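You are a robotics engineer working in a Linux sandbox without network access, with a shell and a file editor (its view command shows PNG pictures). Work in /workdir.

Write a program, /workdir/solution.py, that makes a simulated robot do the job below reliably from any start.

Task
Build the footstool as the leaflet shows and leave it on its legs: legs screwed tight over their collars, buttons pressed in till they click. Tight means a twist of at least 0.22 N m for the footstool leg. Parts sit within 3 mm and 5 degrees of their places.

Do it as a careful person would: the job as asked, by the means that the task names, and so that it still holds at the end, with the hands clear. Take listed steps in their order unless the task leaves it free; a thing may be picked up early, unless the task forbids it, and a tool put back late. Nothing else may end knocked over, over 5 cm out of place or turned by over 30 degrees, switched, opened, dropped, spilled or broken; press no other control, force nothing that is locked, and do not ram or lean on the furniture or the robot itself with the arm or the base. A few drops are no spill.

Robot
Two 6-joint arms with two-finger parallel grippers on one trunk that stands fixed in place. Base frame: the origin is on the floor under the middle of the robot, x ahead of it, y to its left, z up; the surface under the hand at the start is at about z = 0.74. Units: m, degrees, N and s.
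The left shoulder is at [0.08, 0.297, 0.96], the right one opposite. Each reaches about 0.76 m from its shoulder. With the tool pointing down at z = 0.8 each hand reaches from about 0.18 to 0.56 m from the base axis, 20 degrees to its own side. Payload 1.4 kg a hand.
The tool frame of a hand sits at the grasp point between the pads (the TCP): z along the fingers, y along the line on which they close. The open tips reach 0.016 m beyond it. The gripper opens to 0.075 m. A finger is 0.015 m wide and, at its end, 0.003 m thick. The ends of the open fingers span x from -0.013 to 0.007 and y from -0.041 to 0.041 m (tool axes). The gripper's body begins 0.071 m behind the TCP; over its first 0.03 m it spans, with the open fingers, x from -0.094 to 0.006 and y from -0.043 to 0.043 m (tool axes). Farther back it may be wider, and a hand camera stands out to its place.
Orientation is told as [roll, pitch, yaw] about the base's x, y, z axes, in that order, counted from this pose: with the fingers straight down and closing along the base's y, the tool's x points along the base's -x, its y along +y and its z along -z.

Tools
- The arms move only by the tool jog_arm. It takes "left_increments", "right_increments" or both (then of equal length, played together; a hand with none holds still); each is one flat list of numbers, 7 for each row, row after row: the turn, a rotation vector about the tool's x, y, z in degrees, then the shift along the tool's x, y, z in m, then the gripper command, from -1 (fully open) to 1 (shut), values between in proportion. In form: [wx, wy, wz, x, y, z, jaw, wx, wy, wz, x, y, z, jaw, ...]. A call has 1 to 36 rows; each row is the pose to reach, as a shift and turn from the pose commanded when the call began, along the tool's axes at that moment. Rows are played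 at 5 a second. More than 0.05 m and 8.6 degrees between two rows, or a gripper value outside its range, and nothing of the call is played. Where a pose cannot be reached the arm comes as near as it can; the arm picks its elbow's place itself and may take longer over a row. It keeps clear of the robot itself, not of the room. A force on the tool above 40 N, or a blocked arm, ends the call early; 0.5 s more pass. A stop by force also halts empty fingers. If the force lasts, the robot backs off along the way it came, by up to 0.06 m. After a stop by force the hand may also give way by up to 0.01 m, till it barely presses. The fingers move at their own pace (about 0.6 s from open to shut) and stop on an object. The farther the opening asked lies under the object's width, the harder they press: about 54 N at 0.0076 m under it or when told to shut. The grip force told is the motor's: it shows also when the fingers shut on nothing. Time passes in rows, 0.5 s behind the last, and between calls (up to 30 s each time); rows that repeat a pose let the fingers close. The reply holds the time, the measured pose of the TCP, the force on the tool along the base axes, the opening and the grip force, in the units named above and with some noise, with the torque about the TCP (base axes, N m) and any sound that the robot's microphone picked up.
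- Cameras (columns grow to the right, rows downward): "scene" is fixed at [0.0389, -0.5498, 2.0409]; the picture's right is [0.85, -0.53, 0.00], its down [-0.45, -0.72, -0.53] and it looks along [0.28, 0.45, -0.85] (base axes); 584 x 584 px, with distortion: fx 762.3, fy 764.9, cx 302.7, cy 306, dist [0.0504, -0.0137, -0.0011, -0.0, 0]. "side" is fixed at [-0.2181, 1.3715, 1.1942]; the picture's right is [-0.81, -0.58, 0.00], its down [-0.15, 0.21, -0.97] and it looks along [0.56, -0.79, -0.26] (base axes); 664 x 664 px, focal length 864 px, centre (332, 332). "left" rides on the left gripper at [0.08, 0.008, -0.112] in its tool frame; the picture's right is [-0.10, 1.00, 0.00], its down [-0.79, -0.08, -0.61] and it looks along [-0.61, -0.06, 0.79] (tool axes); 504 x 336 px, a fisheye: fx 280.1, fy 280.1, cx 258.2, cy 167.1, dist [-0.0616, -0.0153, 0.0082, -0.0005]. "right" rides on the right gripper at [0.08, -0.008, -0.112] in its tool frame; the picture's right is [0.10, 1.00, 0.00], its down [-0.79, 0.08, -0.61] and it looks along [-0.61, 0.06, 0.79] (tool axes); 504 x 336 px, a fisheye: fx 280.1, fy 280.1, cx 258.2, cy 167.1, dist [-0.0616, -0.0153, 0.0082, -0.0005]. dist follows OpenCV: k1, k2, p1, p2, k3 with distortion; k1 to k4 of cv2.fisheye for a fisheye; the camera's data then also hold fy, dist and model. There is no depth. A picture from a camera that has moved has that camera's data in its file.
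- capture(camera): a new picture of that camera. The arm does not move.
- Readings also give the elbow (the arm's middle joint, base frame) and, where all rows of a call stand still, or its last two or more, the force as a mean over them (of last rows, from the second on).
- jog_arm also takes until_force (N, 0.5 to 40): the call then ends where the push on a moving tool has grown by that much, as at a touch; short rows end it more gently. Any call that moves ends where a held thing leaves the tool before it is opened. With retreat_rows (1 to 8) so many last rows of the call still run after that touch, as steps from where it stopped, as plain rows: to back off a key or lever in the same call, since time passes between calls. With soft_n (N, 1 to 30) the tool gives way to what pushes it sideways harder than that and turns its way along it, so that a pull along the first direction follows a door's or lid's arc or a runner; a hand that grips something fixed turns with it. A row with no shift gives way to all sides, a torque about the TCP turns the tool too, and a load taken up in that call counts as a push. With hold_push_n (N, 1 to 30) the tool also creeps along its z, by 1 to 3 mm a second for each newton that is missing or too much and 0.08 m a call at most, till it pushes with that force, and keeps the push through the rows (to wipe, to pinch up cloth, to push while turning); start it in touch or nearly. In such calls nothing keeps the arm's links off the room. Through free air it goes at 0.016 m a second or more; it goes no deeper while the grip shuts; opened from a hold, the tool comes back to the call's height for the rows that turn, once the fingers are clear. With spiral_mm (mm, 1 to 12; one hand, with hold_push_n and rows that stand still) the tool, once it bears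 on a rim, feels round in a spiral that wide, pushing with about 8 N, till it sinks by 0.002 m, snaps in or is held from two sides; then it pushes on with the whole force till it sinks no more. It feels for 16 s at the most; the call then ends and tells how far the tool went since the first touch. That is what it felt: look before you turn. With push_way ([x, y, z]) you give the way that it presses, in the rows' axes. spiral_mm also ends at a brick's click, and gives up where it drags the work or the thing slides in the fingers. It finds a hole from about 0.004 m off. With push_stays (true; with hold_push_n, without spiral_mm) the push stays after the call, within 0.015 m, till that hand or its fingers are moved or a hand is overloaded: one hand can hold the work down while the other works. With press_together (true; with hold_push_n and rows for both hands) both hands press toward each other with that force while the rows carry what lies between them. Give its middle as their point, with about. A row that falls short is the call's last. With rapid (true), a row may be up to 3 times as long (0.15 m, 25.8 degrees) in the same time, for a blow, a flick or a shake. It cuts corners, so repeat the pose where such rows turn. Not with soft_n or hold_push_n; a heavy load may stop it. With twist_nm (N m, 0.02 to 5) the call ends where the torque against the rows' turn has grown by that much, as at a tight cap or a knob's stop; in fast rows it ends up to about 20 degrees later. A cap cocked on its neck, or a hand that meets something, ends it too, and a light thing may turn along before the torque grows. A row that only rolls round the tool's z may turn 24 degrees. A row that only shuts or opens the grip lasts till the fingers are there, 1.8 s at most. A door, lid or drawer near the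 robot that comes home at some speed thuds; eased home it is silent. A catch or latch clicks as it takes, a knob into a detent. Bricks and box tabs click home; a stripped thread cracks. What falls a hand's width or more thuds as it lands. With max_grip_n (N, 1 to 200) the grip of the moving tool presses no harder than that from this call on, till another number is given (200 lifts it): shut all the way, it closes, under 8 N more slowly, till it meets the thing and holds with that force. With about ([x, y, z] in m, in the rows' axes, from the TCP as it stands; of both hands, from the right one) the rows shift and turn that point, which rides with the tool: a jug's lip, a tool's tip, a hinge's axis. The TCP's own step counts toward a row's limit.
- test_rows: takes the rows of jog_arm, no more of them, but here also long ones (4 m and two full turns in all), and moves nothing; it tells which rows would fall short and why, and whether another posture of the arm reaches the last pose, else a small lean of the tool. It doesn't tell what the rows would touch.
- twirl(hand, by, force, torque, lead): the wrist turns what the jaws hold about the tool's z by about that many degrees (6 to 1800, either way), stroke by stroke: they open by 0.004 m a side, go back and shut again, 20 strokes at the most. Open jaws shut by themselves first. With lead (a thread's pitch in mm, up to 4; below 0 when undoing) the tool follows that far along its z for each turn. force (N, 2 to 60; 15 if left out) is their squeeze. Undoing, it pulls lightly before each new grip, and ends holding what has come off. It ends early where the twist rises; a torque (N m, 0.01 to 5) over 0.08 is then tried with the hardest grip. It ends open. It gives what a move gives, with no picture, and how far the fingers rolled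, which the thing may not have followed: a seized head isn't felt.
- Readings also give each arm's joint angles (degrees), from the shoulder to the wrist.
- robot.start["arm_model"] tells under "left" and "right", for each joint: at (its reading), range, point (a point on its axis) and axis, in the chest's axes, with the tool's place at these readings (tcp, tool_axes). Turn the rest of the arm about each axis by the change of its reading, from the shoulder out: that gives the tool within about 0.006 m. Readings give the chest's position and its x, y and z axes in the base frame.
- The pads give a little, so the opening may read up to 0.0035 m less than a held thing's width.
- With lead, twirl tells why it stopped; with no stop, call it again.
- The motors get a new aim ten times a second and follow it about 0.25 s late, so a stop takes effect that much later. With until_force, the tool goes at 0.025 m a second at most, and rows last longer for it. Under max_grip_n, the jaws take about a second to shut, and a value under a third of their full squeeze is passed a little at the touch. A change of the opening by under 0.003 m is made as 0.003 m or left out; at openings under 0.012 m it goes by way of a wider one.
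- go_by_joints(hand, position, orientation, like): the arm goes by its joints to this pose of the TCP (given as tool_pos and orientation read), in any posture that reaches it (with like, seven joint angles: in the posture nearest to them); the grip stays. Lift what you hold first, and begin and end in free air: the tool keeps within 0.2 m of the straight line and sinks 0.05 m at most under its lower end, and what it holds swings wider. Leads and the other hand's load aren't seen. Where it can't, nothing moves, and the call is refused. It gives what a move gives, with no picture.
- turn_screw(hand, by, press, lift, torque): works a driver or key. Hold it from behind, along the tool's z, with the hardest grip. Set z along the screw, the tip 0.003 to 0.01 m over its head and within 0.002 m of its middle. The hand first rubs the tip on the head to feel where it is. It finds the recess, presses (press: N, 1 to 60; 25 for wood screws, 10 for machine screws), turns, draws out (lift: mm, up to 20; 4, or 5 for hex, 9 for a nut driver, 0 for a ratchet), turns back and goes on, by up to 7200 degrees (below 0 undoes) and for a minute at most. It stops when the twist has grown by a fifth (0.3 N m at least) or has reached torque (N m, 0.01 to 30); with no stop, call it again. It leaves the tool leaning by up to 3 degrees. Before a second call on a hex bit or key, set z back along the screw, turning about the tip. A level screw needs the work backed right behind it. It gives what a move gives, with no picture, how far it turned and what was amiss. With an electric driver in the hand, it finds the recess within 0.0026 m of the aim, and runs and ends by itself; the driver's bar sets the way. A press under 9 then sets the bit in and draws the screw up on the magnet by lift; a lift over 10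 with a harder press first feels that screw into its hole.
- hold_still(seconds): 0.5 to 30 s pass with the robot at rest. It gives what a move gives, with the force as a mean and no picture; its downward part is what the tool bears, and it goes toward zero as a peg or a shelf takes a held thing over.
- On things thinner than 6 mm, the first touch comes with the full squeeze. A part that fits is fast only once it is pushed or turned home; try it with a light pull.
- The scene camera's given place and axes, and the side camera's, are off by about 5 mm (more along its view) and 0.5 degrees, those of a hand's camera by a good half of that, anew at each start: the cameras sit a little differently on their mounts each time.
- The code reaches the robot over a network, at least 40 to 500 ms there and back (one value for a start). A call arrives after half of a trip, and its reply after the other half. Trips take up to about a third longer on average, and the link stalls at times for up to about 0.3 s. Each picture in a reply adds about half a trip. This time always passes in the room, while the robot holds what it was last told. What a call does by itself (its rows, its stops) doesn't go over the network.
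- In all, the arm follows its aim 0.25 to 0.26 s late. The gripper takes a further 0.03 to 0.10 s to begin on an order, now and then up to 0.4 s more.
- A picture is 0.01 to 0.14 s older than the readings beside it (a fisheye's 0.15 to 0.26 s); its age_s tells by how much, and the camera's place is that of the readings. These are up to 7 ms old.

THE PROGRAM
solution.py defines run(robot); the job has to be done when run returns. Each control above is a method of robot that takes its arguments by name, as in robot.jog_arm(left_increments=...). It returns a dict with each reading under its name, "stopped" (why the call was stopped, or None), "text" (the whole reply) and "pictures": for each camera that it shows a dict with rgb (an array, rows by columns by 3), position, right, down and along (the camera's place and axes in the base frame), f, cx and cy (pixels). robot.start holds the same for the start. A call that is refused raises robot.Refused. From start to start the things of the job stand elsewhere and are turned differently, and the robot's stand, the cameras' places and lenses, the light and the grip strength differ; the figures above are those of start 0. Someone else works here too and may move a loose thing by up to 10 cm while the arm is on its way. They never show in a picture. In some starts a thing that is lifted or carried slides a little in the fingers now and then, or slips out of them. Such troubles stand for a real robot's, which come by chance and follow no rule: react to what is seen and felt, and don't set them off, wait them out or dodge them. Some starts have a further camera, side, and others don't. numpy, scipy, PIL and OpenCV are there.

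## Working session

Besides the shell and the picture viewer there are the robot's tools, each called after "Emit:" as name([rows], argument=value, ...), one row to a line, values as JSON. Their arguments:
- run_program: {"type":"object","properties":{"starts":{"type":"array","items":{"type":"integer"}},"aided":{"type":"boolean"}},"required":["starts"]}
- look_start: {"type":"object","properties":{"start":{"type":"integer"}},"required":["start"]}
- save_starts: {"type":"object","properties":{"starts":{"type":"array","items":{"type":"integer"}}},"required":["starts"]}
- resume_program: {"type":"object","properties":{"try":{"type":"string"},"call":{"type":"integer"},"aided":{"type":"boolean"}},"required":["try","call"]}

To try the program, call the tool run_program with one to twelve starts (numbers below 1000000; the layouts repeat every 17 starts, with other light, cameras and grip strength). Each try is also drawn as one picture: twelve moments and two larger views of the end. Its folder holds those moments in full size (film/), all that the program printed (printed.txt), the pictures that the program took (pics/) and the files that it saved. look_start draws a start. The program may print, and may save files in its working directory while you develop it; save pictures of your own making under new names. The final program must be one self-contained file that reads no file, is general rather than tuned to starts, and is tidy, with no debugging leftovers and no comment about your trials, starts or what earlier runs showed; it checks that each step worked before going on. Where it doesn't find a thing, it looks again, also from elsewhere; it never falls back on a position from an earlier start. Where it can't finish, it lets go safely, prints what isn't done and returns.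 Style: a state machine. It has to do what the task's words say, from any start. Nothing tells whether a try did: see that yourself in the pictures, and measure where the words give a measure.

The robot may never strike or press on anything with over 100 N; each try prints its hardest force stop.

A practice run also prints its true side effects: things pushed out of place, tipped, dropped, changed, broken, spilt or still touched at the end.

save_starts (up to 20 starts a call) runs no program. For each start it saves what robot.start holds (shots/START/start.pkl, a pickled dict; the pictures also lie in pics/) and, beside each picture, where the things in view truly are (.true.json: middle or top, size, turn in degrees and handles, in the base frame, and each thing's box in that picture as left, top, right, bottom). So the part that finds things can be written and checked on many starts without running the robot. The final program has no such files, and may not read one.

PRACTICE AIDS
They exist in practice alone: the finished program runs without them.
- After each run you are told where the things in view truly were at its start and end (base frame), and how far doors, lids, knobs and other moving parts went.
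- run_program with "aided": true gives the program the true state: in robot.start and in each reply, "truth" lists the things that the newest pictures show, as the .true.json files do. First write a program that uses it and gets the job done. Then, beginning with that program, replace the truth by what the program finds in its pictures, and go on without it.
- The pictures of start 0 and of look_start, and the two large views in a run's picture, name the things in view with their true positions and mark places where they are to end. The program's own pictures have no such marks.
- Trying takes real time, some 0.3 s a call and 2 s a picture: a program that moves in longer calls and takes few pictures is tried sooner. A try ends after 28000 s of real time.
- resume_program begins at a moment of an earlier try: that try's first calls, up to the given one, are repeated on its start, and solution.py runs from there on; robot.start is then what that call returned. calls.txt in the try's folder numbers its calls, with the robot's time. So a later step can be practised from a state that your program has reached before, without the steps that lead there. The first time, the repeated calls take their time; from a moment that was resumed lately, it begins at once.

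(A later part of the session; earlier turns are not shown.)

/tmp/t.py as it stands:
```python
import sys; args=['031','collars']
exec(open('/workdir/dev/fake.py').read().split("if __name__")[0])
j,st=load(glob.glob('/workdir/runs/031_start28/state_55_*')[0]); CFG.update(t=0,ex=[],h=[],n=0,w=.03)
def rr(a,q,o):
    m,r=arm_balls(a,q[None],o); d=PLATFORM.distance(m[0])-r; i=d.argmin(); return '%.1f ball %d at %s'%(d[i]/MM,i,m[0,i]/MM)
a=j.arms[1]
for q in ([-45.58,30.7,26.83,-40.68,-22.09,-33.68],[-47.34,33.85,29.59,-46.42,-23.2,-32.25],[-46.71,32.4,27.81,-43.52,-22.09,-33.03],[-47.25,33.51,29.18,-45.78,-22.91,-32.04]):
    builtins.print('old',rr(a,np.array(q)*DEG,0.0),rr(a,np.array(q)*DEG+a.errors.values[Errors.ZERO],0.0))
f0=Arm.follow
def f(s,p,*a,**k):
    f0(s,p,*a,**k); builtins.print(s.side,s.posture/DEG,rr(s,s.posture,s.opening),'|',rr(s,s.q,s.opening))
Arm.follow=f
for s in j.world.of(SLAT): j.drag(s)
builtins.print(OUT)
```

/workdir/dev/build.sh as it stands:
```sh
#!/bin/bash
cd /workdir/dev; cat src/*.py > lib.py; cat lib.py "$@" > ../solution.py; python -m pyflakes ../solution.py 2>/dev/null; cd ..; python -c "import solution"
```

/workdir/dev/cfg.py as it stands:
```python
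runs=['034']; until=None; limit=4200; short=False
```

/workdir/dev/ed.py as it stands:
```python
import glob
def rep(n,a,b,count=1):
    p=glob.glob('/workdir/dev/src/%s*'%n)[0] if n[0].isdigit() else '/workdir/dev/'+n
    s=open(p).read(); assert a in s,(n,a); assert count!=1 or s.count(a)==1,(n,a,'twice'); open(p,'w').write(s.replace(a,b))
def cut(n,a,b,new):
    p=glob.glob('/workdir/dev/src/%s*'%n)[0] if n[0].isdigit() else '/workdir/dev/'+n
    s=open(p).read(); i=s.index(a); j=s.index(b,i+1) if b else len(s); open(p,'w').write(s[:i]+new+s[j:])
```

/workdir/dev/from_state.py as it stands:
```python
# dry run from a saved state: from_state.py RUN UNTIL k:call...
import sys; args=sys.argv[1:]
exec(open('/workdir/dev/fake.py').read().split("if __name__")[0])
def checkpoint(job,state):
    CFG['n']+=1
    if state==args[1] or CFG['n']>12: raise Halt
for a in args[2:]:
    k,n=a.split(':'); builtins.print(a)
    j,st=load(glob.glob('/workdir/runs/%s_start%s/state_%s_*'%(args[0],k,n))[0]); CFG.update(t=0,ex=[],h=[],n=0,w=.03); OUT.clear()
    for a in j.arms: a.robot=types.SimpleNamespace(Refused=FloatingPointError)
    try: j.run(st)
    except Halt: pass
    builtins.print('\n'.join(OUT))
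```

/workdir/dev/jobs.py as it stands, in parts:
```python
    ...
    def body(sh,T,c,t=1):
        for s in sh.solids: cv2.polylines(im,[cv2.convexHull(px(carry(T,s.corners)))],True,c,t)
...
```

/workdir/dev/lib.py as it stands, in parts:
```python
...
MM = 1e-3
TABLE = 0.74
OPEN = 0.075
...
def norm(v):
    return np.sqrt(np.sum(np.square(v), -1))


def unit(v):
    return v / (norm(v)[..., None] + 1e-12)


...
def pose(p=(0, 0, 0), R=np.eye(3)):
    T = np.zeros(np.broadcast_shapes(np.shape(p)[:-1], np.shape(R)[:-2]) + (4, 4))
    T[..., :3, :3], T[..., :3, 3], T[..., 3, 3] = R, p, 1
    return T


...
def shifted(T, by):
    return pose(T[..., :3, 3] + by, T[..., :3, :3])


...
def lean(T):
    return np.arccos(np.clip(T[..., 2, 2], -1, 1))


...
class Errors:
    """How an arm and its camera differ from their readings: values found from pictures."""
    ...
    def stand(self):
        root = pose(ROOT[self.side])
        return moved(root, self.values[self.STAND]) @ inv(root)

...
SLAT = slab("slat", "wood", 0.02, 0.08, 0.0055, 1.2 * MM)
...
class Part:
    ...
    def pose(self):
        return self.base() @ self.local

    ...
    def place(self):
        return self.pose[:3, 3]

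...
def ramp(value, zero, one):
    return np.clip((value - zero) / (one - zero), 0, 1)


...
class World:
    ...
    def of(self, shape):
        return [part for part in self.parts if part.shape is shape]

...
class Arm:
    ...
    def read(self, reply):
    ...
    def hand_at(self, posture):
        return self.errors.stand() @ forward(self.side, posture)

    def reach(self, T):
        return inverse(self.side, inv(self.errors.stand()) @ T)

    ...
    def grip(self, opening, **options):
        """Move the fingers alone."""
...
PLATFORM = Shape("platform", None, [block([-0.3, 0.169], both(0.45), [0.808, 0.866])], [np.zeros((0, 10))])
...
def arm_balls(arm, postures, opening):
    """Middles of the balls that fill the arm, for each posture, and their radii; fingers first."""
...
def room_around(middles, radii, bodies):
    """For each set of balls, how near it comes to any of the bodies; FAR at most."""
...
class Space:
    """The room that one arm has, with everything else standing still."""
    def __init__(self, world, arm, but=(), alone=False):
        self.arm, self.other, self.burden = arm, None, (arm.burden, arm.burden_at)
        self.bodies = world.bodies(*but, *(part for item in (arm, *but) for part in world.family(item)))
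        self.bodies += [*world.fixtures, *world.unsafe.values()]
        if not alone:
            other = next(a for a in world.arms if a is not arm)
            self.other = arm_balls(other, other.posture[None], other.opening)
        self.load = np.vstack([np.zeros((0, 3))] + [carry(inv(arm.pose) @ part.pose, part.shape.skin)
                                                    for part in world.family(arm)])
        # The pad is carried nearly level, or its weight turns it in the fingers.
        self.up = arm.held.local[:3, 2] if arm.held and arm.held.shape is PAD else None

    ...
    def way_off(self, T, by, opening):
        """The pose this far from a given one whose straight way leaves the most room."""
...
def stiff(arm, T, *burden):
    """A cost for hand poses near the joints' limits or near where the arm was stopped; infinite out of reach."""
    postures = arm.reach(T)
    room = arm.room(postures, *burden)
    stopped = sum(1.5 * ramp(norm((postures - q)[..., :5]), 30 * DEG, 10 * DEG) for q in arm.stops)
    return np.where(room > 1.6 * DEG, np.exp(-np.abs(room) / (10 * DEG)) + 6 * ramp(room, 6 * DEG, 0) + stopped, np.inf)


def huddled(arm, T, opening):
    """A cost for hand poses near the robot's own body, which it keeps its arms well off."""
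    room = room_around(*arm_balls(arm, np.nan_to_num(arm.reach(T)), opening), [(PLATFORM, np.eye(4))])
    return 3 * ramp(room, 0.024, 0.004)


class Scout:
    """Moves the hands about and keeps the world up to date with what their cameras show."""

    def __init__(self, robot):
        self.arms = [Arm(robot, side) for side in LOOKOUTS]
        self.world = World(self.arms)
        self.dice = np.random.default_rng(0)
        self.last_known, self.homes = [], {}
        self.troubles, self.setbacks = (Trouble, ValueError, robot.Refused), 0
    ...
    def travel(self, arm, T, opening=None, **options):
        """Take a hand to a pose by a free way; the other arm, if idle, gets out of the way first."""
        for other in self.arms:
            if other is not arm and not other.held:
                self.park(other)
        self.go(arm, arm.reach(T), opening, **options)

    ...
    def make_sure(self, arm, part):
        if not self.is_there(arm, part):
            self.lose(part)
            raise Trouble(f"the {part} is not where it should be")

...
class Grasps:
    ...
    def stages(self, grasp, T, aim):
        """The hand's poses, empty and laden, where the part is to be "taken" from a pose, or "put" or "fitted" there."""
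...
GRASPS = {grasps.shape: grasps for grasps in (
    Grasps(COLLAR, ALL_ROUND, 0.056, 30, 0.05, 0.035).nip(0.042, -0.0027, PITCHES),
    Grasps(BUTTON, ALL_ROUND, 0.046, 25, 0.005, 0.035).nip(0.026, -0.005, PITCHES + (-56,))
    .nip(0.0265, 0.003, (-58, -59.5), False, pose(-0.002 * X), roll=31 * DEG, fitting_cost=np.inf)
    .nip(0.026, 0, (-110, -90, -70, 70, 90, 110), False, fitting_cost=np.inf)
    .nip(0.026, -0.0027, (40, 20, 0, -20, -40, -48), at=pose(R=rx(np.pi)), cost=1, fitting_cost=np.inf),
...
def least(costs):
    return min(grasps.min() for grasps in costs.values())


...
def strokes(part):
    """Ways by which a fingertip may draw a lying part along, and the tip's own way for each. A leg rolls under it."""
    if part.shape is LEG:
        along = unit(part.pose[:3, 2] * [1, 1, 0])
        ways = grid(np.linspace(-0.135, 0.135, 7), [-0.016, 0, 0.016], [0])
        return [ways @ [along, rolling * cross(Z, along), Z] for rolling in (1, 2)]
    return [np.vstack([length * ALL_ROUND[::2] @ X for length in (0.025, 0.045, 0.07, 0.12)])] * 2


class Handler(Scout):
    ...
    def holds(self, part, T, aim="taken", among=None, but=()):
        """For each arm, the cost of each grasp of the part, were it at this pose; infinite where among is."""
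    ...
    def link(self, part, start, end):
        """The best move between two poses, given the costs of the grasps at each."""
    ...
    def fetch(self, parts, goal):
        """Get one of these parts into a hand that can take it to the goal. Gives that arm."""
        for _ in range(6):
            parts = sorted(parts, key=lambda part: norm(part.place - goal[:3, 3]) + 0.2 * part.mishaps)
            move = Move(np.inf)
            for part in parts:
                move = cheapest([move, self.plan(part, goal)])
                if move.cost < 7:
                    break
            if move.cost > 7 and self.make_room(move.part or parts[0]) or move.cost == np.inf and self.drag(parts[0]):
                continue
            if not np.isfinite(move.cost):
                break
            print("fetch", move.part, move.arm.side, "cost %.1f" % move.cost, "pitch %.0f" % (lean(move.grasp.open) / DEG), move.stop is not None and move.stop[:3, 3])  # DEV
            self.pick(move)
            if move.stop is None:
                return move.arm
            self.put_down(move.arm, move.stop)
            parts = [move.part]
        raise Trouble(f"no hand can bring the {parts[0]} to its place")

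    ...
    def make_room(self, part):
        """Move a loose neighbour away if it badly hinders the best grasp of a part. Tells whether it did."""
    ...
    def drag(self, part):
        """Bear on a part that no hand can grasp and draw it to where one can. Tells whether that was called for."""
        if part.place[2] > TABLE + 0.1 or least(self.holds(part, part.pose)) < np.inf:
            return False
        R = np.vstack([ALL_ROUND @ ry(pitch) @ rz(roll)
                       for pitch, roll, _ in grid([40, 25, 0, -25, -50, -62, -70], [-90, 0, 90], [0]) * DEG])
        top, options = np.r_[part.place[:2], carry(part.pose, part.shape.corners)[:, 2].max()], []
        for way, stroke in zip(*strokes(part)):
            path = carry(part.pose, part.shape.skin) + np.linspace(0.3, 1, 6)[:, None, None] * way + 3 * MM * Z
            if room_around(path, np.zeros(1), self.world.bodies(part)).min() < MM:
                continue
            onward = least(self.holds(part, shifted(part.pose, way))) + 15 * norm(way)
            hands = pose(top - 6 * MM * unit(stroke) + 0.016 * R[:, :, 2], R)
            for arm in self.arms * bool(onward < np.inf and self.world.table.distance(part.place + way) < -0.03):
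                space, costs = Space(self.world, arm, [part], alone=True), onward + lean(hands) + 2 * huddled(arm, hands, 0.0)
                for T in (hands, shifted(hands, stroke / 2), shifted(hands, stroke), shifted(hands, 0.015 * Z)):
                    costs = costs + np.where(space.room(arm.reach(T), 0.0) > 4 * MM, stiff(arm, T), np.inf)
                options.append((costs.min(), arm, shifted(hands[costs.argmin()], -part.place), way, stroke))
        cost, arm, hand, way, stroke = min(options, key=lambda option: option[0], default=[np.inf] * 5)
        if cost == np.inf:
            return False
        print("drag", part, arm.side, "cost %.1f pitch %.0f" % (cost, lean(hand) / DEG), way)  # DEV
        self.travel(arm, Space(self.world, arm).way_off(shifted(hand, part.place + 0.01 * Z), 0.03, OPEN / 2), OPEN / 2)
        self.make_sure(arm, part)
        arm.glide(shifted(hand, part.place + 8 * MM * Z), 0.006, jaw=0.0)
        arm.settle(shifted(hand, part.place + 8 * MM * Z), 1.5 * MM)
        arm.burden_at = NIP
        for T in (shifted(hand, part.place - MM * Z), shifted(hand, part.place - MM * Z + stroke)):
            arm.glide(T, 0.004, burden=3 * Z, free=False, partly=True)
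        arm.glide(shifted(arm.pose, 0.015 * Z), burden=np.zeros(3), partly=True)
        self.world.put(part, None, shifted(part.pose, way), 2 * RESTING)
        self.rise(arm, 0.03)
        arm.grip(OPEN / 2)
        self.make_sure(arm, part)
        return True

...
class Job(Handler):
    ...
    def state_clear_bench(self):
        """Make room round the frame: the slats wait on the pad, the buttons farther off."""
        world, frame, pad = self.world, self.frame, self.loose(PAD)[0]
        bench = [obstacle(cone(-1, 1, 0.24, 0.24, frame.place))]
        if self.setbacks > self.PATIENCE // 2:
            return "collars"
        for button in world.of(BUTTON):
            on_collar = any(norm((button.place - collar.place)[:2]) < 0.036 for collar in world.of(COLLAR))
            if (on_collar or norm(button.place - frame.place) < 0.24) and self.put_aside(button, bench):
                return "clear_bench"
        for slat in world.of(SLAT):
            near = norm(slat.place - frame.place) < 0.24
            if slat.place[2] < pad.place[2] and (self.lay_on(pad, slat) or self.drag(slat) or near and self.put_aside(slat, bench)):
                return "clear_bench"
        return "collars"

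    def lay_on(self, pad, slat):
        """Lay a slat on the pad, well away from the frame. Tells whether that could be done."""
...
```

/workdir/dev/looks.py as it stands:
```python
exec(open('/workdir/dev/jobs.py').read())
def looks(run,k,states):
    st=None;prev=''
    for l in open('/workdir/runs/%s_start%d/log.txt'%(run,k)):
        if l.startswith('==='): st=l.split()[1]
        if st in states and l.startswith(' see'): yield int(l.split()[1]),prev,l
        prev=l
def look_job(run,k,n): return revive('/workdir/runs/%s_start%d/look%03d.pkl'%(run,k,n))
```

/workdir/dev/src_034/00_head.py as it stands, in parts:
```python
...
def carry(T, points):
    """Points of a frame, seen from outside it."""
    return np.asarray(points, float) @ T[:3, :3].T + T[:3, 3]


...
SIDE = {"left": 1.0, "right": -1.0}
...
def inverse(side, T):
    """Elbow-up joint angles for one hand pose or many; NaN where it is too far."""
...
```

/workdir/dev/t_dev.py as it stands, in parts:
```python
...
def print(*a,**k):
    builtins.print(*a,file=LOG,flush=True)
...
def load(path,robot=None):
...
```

```bash
cd /workdir/dev; python - <<'E'
from ed import *
cut('55','def huddled','class Scout','''def huddled(arm, T, opening):
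    """A cost for hand poses that the robot, going by its readings, takes to be too near its own body."""
    middles, radii = arm_balls(arm, np.nan_to_num(arm.reach(T)) - arm.errors.values[Errors.ZERO], opening)
    room = room_around(middles, radii, [(PLATFORM, arm.errors.stand())])
    return 2 * ramp(room, 0.028, 0.018) + 8 * ramp(room, 0.018, 0.004)


''')
rep('60','''            hands = pose(top - 6 * MM * unit(stroke) + 0.016 * R[:, :, 2], R)
''','''            hands = np.vstack([pose(top + ahead * unit(stroke) + 0.016 * R[:, :, 2], R)
                               for ahead in [-0.006] + [0.011] * (part.shape is SLAT)])
''')
rep('60','''onward + lean(hands) + 2 * huddled(arm, hands, 0.0)
                for T in (hands, shifted(hands, stroke / 2), shifted(hands, stroke), shifted(hands, 0.015 * Z)):
                    costs = costs + np.where(space.room(arm.reach(T), 0.0) > 4 * MM, stiff(arm, T), np.inf)
''','''onward + lean(hands)
                for T in (hands, shifted(hands, stroke / 2), shifted(hands, stroke), shifted(hands, 0.015 * Z)):
                    costs += np.where(space.room(arm.reach(T), 0.0) > 4 * MM, stiff(arm, T) + huddled(arm, T, 0.0), np.inf)
''')
rep('60','''        self.travel(arm, Space(self.world, arm).way_off(shifted(hand, part.place + 0.01 * Z), 0.03, OPEN / 2), OPEN / 2)
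''','''        opening = OPEN / 2 * (part.shape.radius < 0.03)  # Shut fingers would hide a small part.
        self.travel(arm, Space(self.world, arm).way_off(shifted(hand, part.place + 0.01 * Z), 0.03, opening), opening)
''')
rep('60','''        arm.grip(OPEN / 2)
        self.make_sure(arm, part)
        return True''','''        arm.grip(OPEN / 2)
        self.make_sure(arm, part)
        return True''')
rep('60','''            onward = least(self.holds(part, shifted(part.pose, way))) + 15 * norm(way)
''','''            onward = least(self.holds(part, shifted(part.pose, way))) + 15 * norm(way)
''')
rep('60','''        if part.place[2] > TABLE + 0.1 or least(self.holds(part, part.pose)) < np.inf:
            return False
''','''        as_it_is = least(self.holds(part, part.pose))
        if part.place[2] > TABLE + 0.1 or as_it_is < (14 if part.shape is SLAT else np.inf):
            return False
''')
rep('60','''bool(onward < np.inf and''','''bool(onward < as_it_is - 5 and''')
rep('60','''"""Bear on a part that no hand can grasp and draw it to where one can.''','''"""Bear on a part that no hand can grasp well and draw it to where one can.''')
rep('60','''            if move.cost > 7 and self.make_room(move.part or parts[0]) or move.cost == np.inf and self.drag(parts[0]):
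''','''            if move.cost > 7 and (self.make_room(move.part or parts[0]) or self.drag(move.part or parts[0])):
''')
rep('90','''(self.lay_on(pad, slat) or self.drag(slat) or near''','''(self.drag(slat) or self.lay_on(pad, slat) or near''')
E
bash build.sh t_dev.py; python /tmp/t.py | tail -14 | cut -c1-200;  timeout 300 python from_state.py 031 collars 28:55 2>&1 | cut -c1-150 | tail -12
```

```text
old 0.2 ball 46 at [186.22  97.22 871.25] 3.8 ball 46 at [189.81  92.46 864.31]
left [-44.63  31.03  24.04 -41.02 -21.79 -33.  ] 23.4 ball 26 at [194.88 100.37 803.1 ] | 12.9 ball 23 at [183.57 107.62 804.63]
left [-44.68  35.91  25.38 -47.27 -21.8  -32.96] 24.9 ball 46 at [210.91  91.21 864.29] | 21.3 ball 46 at [207.34  95.67 874.37]
left [-44.69  37.38  25.6  -48.97 -21.81 -32.94] 24.9 ball 46 at [210.91  91.21 855.29] | 21.8 ball 46 at [207.79  95.73 864.82]
left [-41.77  40.39  19.89 -45.15 -21.07 -35.98] 49.9 ball 46 at [235.91  91.21 855.29] | 46.6 ball 46 at [232.58  95.51 865.45]
left [-41.75  38.1   19.5  -42.47 -21.07 -35.99] 49.9 ball 46 at [235.91  91.21 870.29] | 42.0 ball 26 at [212.67 106.98 788.73]
left [-41.72  33.88  18.13 -36.86 -21.06 -36.03] 45.5 ball 23 at [216.21  99.9  797.33] | 37.5 ball 23 at [208.15 107.2  809.25]
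left [-11.26  30.29  39.44 -28.94   2.45 -92.84] 17.2 ball 28 at [188.65 315.01 801.92] | 5.8 ball 25 at [176.48 323.91 807.07]
left [-11.25  36.87  39.66 -35.74   2.45 -92.85] 20.3 ball 52 at [206.33 238.85 856.54] | 16.2 ball 34 at [189.62 300.3  799.31]
left [-11.25  38.8   39.54 -37.55   2.45 -92.85] 20.3 ball 52 at [206.33 238.85 847.54] | 17.0 ball 52 at [202.96 240.21 859.74]
left [ -5.19  42.69  30.11 -32.37   6.4  -97.47] 59.3 ball 52 at [245.3  261.35 847.54] | 54.7 ball 31 at [224.21 329.45 781.19]
left [ -5.19  39.85  30.25 -29.67   6.4  -97.46] 58.5 ball 31 at [230.81 329.41 783.33] | 49.1 ball 28 at [220.61 338.67 789.59]
left [ -5.21  34.45  29.92 -23.94   6.39 -97.45] 52.5 ball 25 at [223.18 344.4  797.44] | 44.6 ball 25 at [215.34 345.64 811.5 ]
['drag slat at [0.182, 0.095, 0.746] left cost 9.9 pitch 25 [0.03 0.   0.  ]', 'drag slat at [0.176, 0.322, 0.746] left cost 14.8 pitch 40 [0.04 0.02 0.  ]']
28:55
shift button at [0.503, 0.176, 0.758] left cost 3.9 pitch 0 [0.53 0.61 0.75] -135
shift button at [0.447, -0.121, 0.766] right cost 1.9 pitch 0 [ 0.5  -0.3   0.75] -135
drag slat at [0.182, 0.095, 0.746] left cost 9.9 pitch 25 [0.03 0.   0.  ]
shift slat at [0.207, 0.095, 0.746] left cost 22.8 pitch 10 [0.24 0.58 0.8 ] 159
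drag slat at [0.176, 0.322, 0.746] left cost 14.8 pitch 40 [0.04 0.02 0.  ]
shift slat at [0.215, 0.344, 0.746] left cost 17.3 pitch 20 [0.31 0.55 0.8 ] 159
```

```bash
cd /workdir/dev; python - <<'E'
from ed import *
rep('50','''        self.bodies += [*world.fixtures, *world.unsafe.values()]
''','''        # The robot keeps off its platform going by the arm's readings, so to the arm that seems to lie elsewhere too.
        near = pose([0.22, 0.2 * SIDE[arm.side], 0.78])
        truly = arm.hand_at(inverse(arm.side, near) + arm.errors.values[Errors.ZERO])
        self.bodies += [*world.fixtures, *world.unsafe.values(), (PLATFORM, pose(carry(truly - near, 0.06 * Z)))]
''')
E
grep -n "^def carry" -A3 src/00_head.py; bash build.sh t_dev.py; python /tmp/t.py | tail -13 | cut -c1-200;  timeout 300 python from_state.py 031 collars 28:55 2>&1 | cut -c1-150 | tail -12
```

```text
94:def carry(T, points):
95-    """Points of a frame, seen from outside it."""
96-    return np.asarray(points, float) @ T[:3, :3].T + T[:3, 3]
97-
left [-44.63  31.03  24.04 -41.02 -21.79 -33.  ] 23.4 ball 26 at [194.88 100.37 803.1 ] | 12.9 ball 23 at [183.57 107.62 804.63]
left [-44.68  35.91  25.38 -47.27 -21.8  -32.96] 24.9 ball 46 at [210.91  91.21 864.29] | 21.3 ball 46 at [207.34  95.67 874.37]
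left [-44.69  37.38  25.6  -48.97 -21.81 -32.94] 24.9 ball 46 at [210.91  91.21 855.29] | 21.8 ball 46 at [207.79  95.73 864.82]
left [-41.77  40.39  19.89 -45.15 -21.07 -35.98] 49.9 ball 46 at [235.91  91.21 855.29] | 46.6 ball 46 at [232.58  95.51 865.45]
left [-41.75  38.1   19.5  -42.47 -21.07 -35.99] 49.9 ball 46 at [235.91  91.21 870.29] | 42.0 ball 26 at [212.67 106.98 788.73]
left [-41.72  33.88  18.13 -36.86 -21.06 -36.03] 45.5 ball 23 at [216.21  99.9  797.33] | 37.5 ball 23 at [208.15 107.2  809.25]
left [-11.26  30.29  39.44 -28.94   2.45 -92.84] 17.2 ball 28 at [188.65 315.01 801.92] | 5.8 ball 25 at [176.48 323.91 807.07]
left [-11.25  36.87  39.66 -35.74   2.45 -92.85] 20.3 ball 52 at [206.33 238.85 856.54] | 16.2 ball 34 at [189.62 300.3  799.31]
left [-11.25  38.8   39.54 -37.55   2.45 -92.85] 20.3 ball 52 at [206.33 238.85 847.54] | 17.0 ball 52 at [202.96 240.21 859.74]
left [ -5.19  42.69  30.11 -32.37   6.4  -97.47] 59.3 ball 52 at [245.3  261.35 847.54] | 54.7 ball 31 at [224.21 329.45 781.19]
left [ -5.19  39.85  30.25 -29.67   6.4  -97.46] 58.5 ball 31 at [230.81 329.41 783.33] | 49.1 ball 28 at [220.61 338.67 789.59]
left [ -5.21  34.45  29.92 -23.94   6.39 -97.45] 52.5 ball 25 at [223.18 344.4  797.44] | 44.6 ball 25 at [215.34 345.64 811.5 ]
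['drag slat at [0.182, 0.095, 0.746] left cost 9.9 pitch 25 [0.03 0.   0.  ]', 'drag slat at [0.176, 0.322, 0.746] left cost 14.8 pitch 40 [0.04 0.02 0.  ]']
28:55
shift button at [0.503, 0.176, 0.758] left cost 3.9 pitch 0 [0.53 0.61 0.75] -135
shift button at [0.447, -0.121, 0.766] right cost 1.9 pitch 0 [ 0.5  -0.3   0.75] -135
drag slat at [0.182, 0.095, 0.746] left cost 9.9 pitch 25 [0.03 0.   0.  ]
shift slat at [0.207, 0.095, 0.746] left cost 22.8 pitch 10 [0.24 0.58 0.8 ] 159
drag slat at [0.176, 0.322, 0.746] left cost 14.8 pitch 40 [0.04 0.02 0.  ]
shift slat at [0.215, 0.344, 0.746] left cost 17.3 pitch 20 [0.31 0.55 0.8 ] 159
```

```bash
cd /workdir/dev; cat > /tmp/t3.py <<'E'
exec(open('/workdir/dev/looks.py').read())
j,st=load(glob.glob('/workdir/runs/031_start28/state_55_*')[0])
for s in j.world.of(SLAT):
    print(s,[ '%.1f'%least(j.holds(s,shifted(s.pose,d*X))) for d in np.arange(0,.09,.01)])
    for d in (.025,.04):
      T=shifted(s.pose,d*X); h=j.holds(s,T); m=j.link(s,h,h); G=GRASPS[SLAT]; e,l=G.stages(m.grasp,T,'taken')
      print(m.arm.side,[(np.round(stiff(m.arm,x),1),np.round(huddled(m.arm,x[None],.07),1)) for x in e])
E
python /tmp/t3.py
```

```text
slat at [0.182, 0.095, 0.746] ['inf', 'inf', '14.2', '5.7', '3.0', '2.6', '0.8', '0.8', '0.5']
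left [(np.float64(0.1), array([2.5])), (np.float64(0.2), array([3.5]))]
left [(np.float64(0.1), array([0.])), (np.float64(0.2), array([0.]))]
slat at [0.176, 0.322, 0.746] ['inf', 'inf', 'inf', 'inf', '20.8', 'inf', 'inf', '25.1', '20.1']
right [(np.float64(inf), array([0.])), (np.float64(inf), array([0.]))]
left [(np.float64(0.1), array([7.5])), (np.float64(0.1), array([7.4]))]
```

```bash
cd /workdir/dev; python - <<'E'
from ed import *
rep('60','(0.025, 0.045, 0.07, 0.12)','(0.025, 0.035, 0.05, 0.075, 0.12)')
E
bash build.sh t_dev.py; timeout 570 python fake.py 11 13 2 8 9 5 > /tmp/fake.out 2>&1; grep -L "is built" /tmp/dry*.txt; grep -h "slat\|== end" /tmp/dry1[13].txt | cut -c1-110;  grep -h ": " /tmp/dry{11,13,2,8,9,5}.txt
```

```text
drag slat at [0.176, 0.321, 0.746] left cost 15.3 pitch 40 [0.04 0.06 0.  ]
shift slat at [0.213, 0.385, 0.746] left cost 19.7 pitch 20 [0.23 0.58 0.8 ] 159
drag slat at [0.182, 0.094, 0.746] left cost 6.8 pitch 25 [0.04 0.   0.  ]
shift slat at [0.217, 0.094, 0.746] left cost 15.0 pitch 10 [0.3  0.55 0.8 ] 159
== slats cpu 68 t 988
fetch slat at [0.304, 0.552, 0.8] left cost 2.1 pitch 35 False
fetch slat at [0.234, 0.579, 0.8] left cost 0.6 pitch 10 False
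== end cpu 80 t 1477
drag slat at [0.2, 0.261, 0.746] left cost 3.5 pitch 25 [0.04 0.06 0.  ]
shift slat at [0.237, 0.326, 0.746] left cost 4.0 pitch 30 [0.38 0.54 0.8 ] -169
drag slat at [0.18, -0.004, 0.746] right cost 6.0 pitch 25 [0.05 0.   0.  ]
shift slat at [0.23, -0.004, 0.746] left cost 7.0 pitch 20 [0.31 0.53 0.8 ] -169
== slats cpu 65 t 939
fetch slat at [0.382, 0.539, 0.8] left cost 0.4 pitch 20 False
fetch slat at [0.309, 0.525, 0.8] left cost 0.3 pitch 20 False
== end cpu 79 t 1381
```

```bash
cd /workdir/dev; rm -rf src_034; cp -r src src_034; cat cfg.py
```

```text
runs=['034']; until=None; limit=4200; short=False
```

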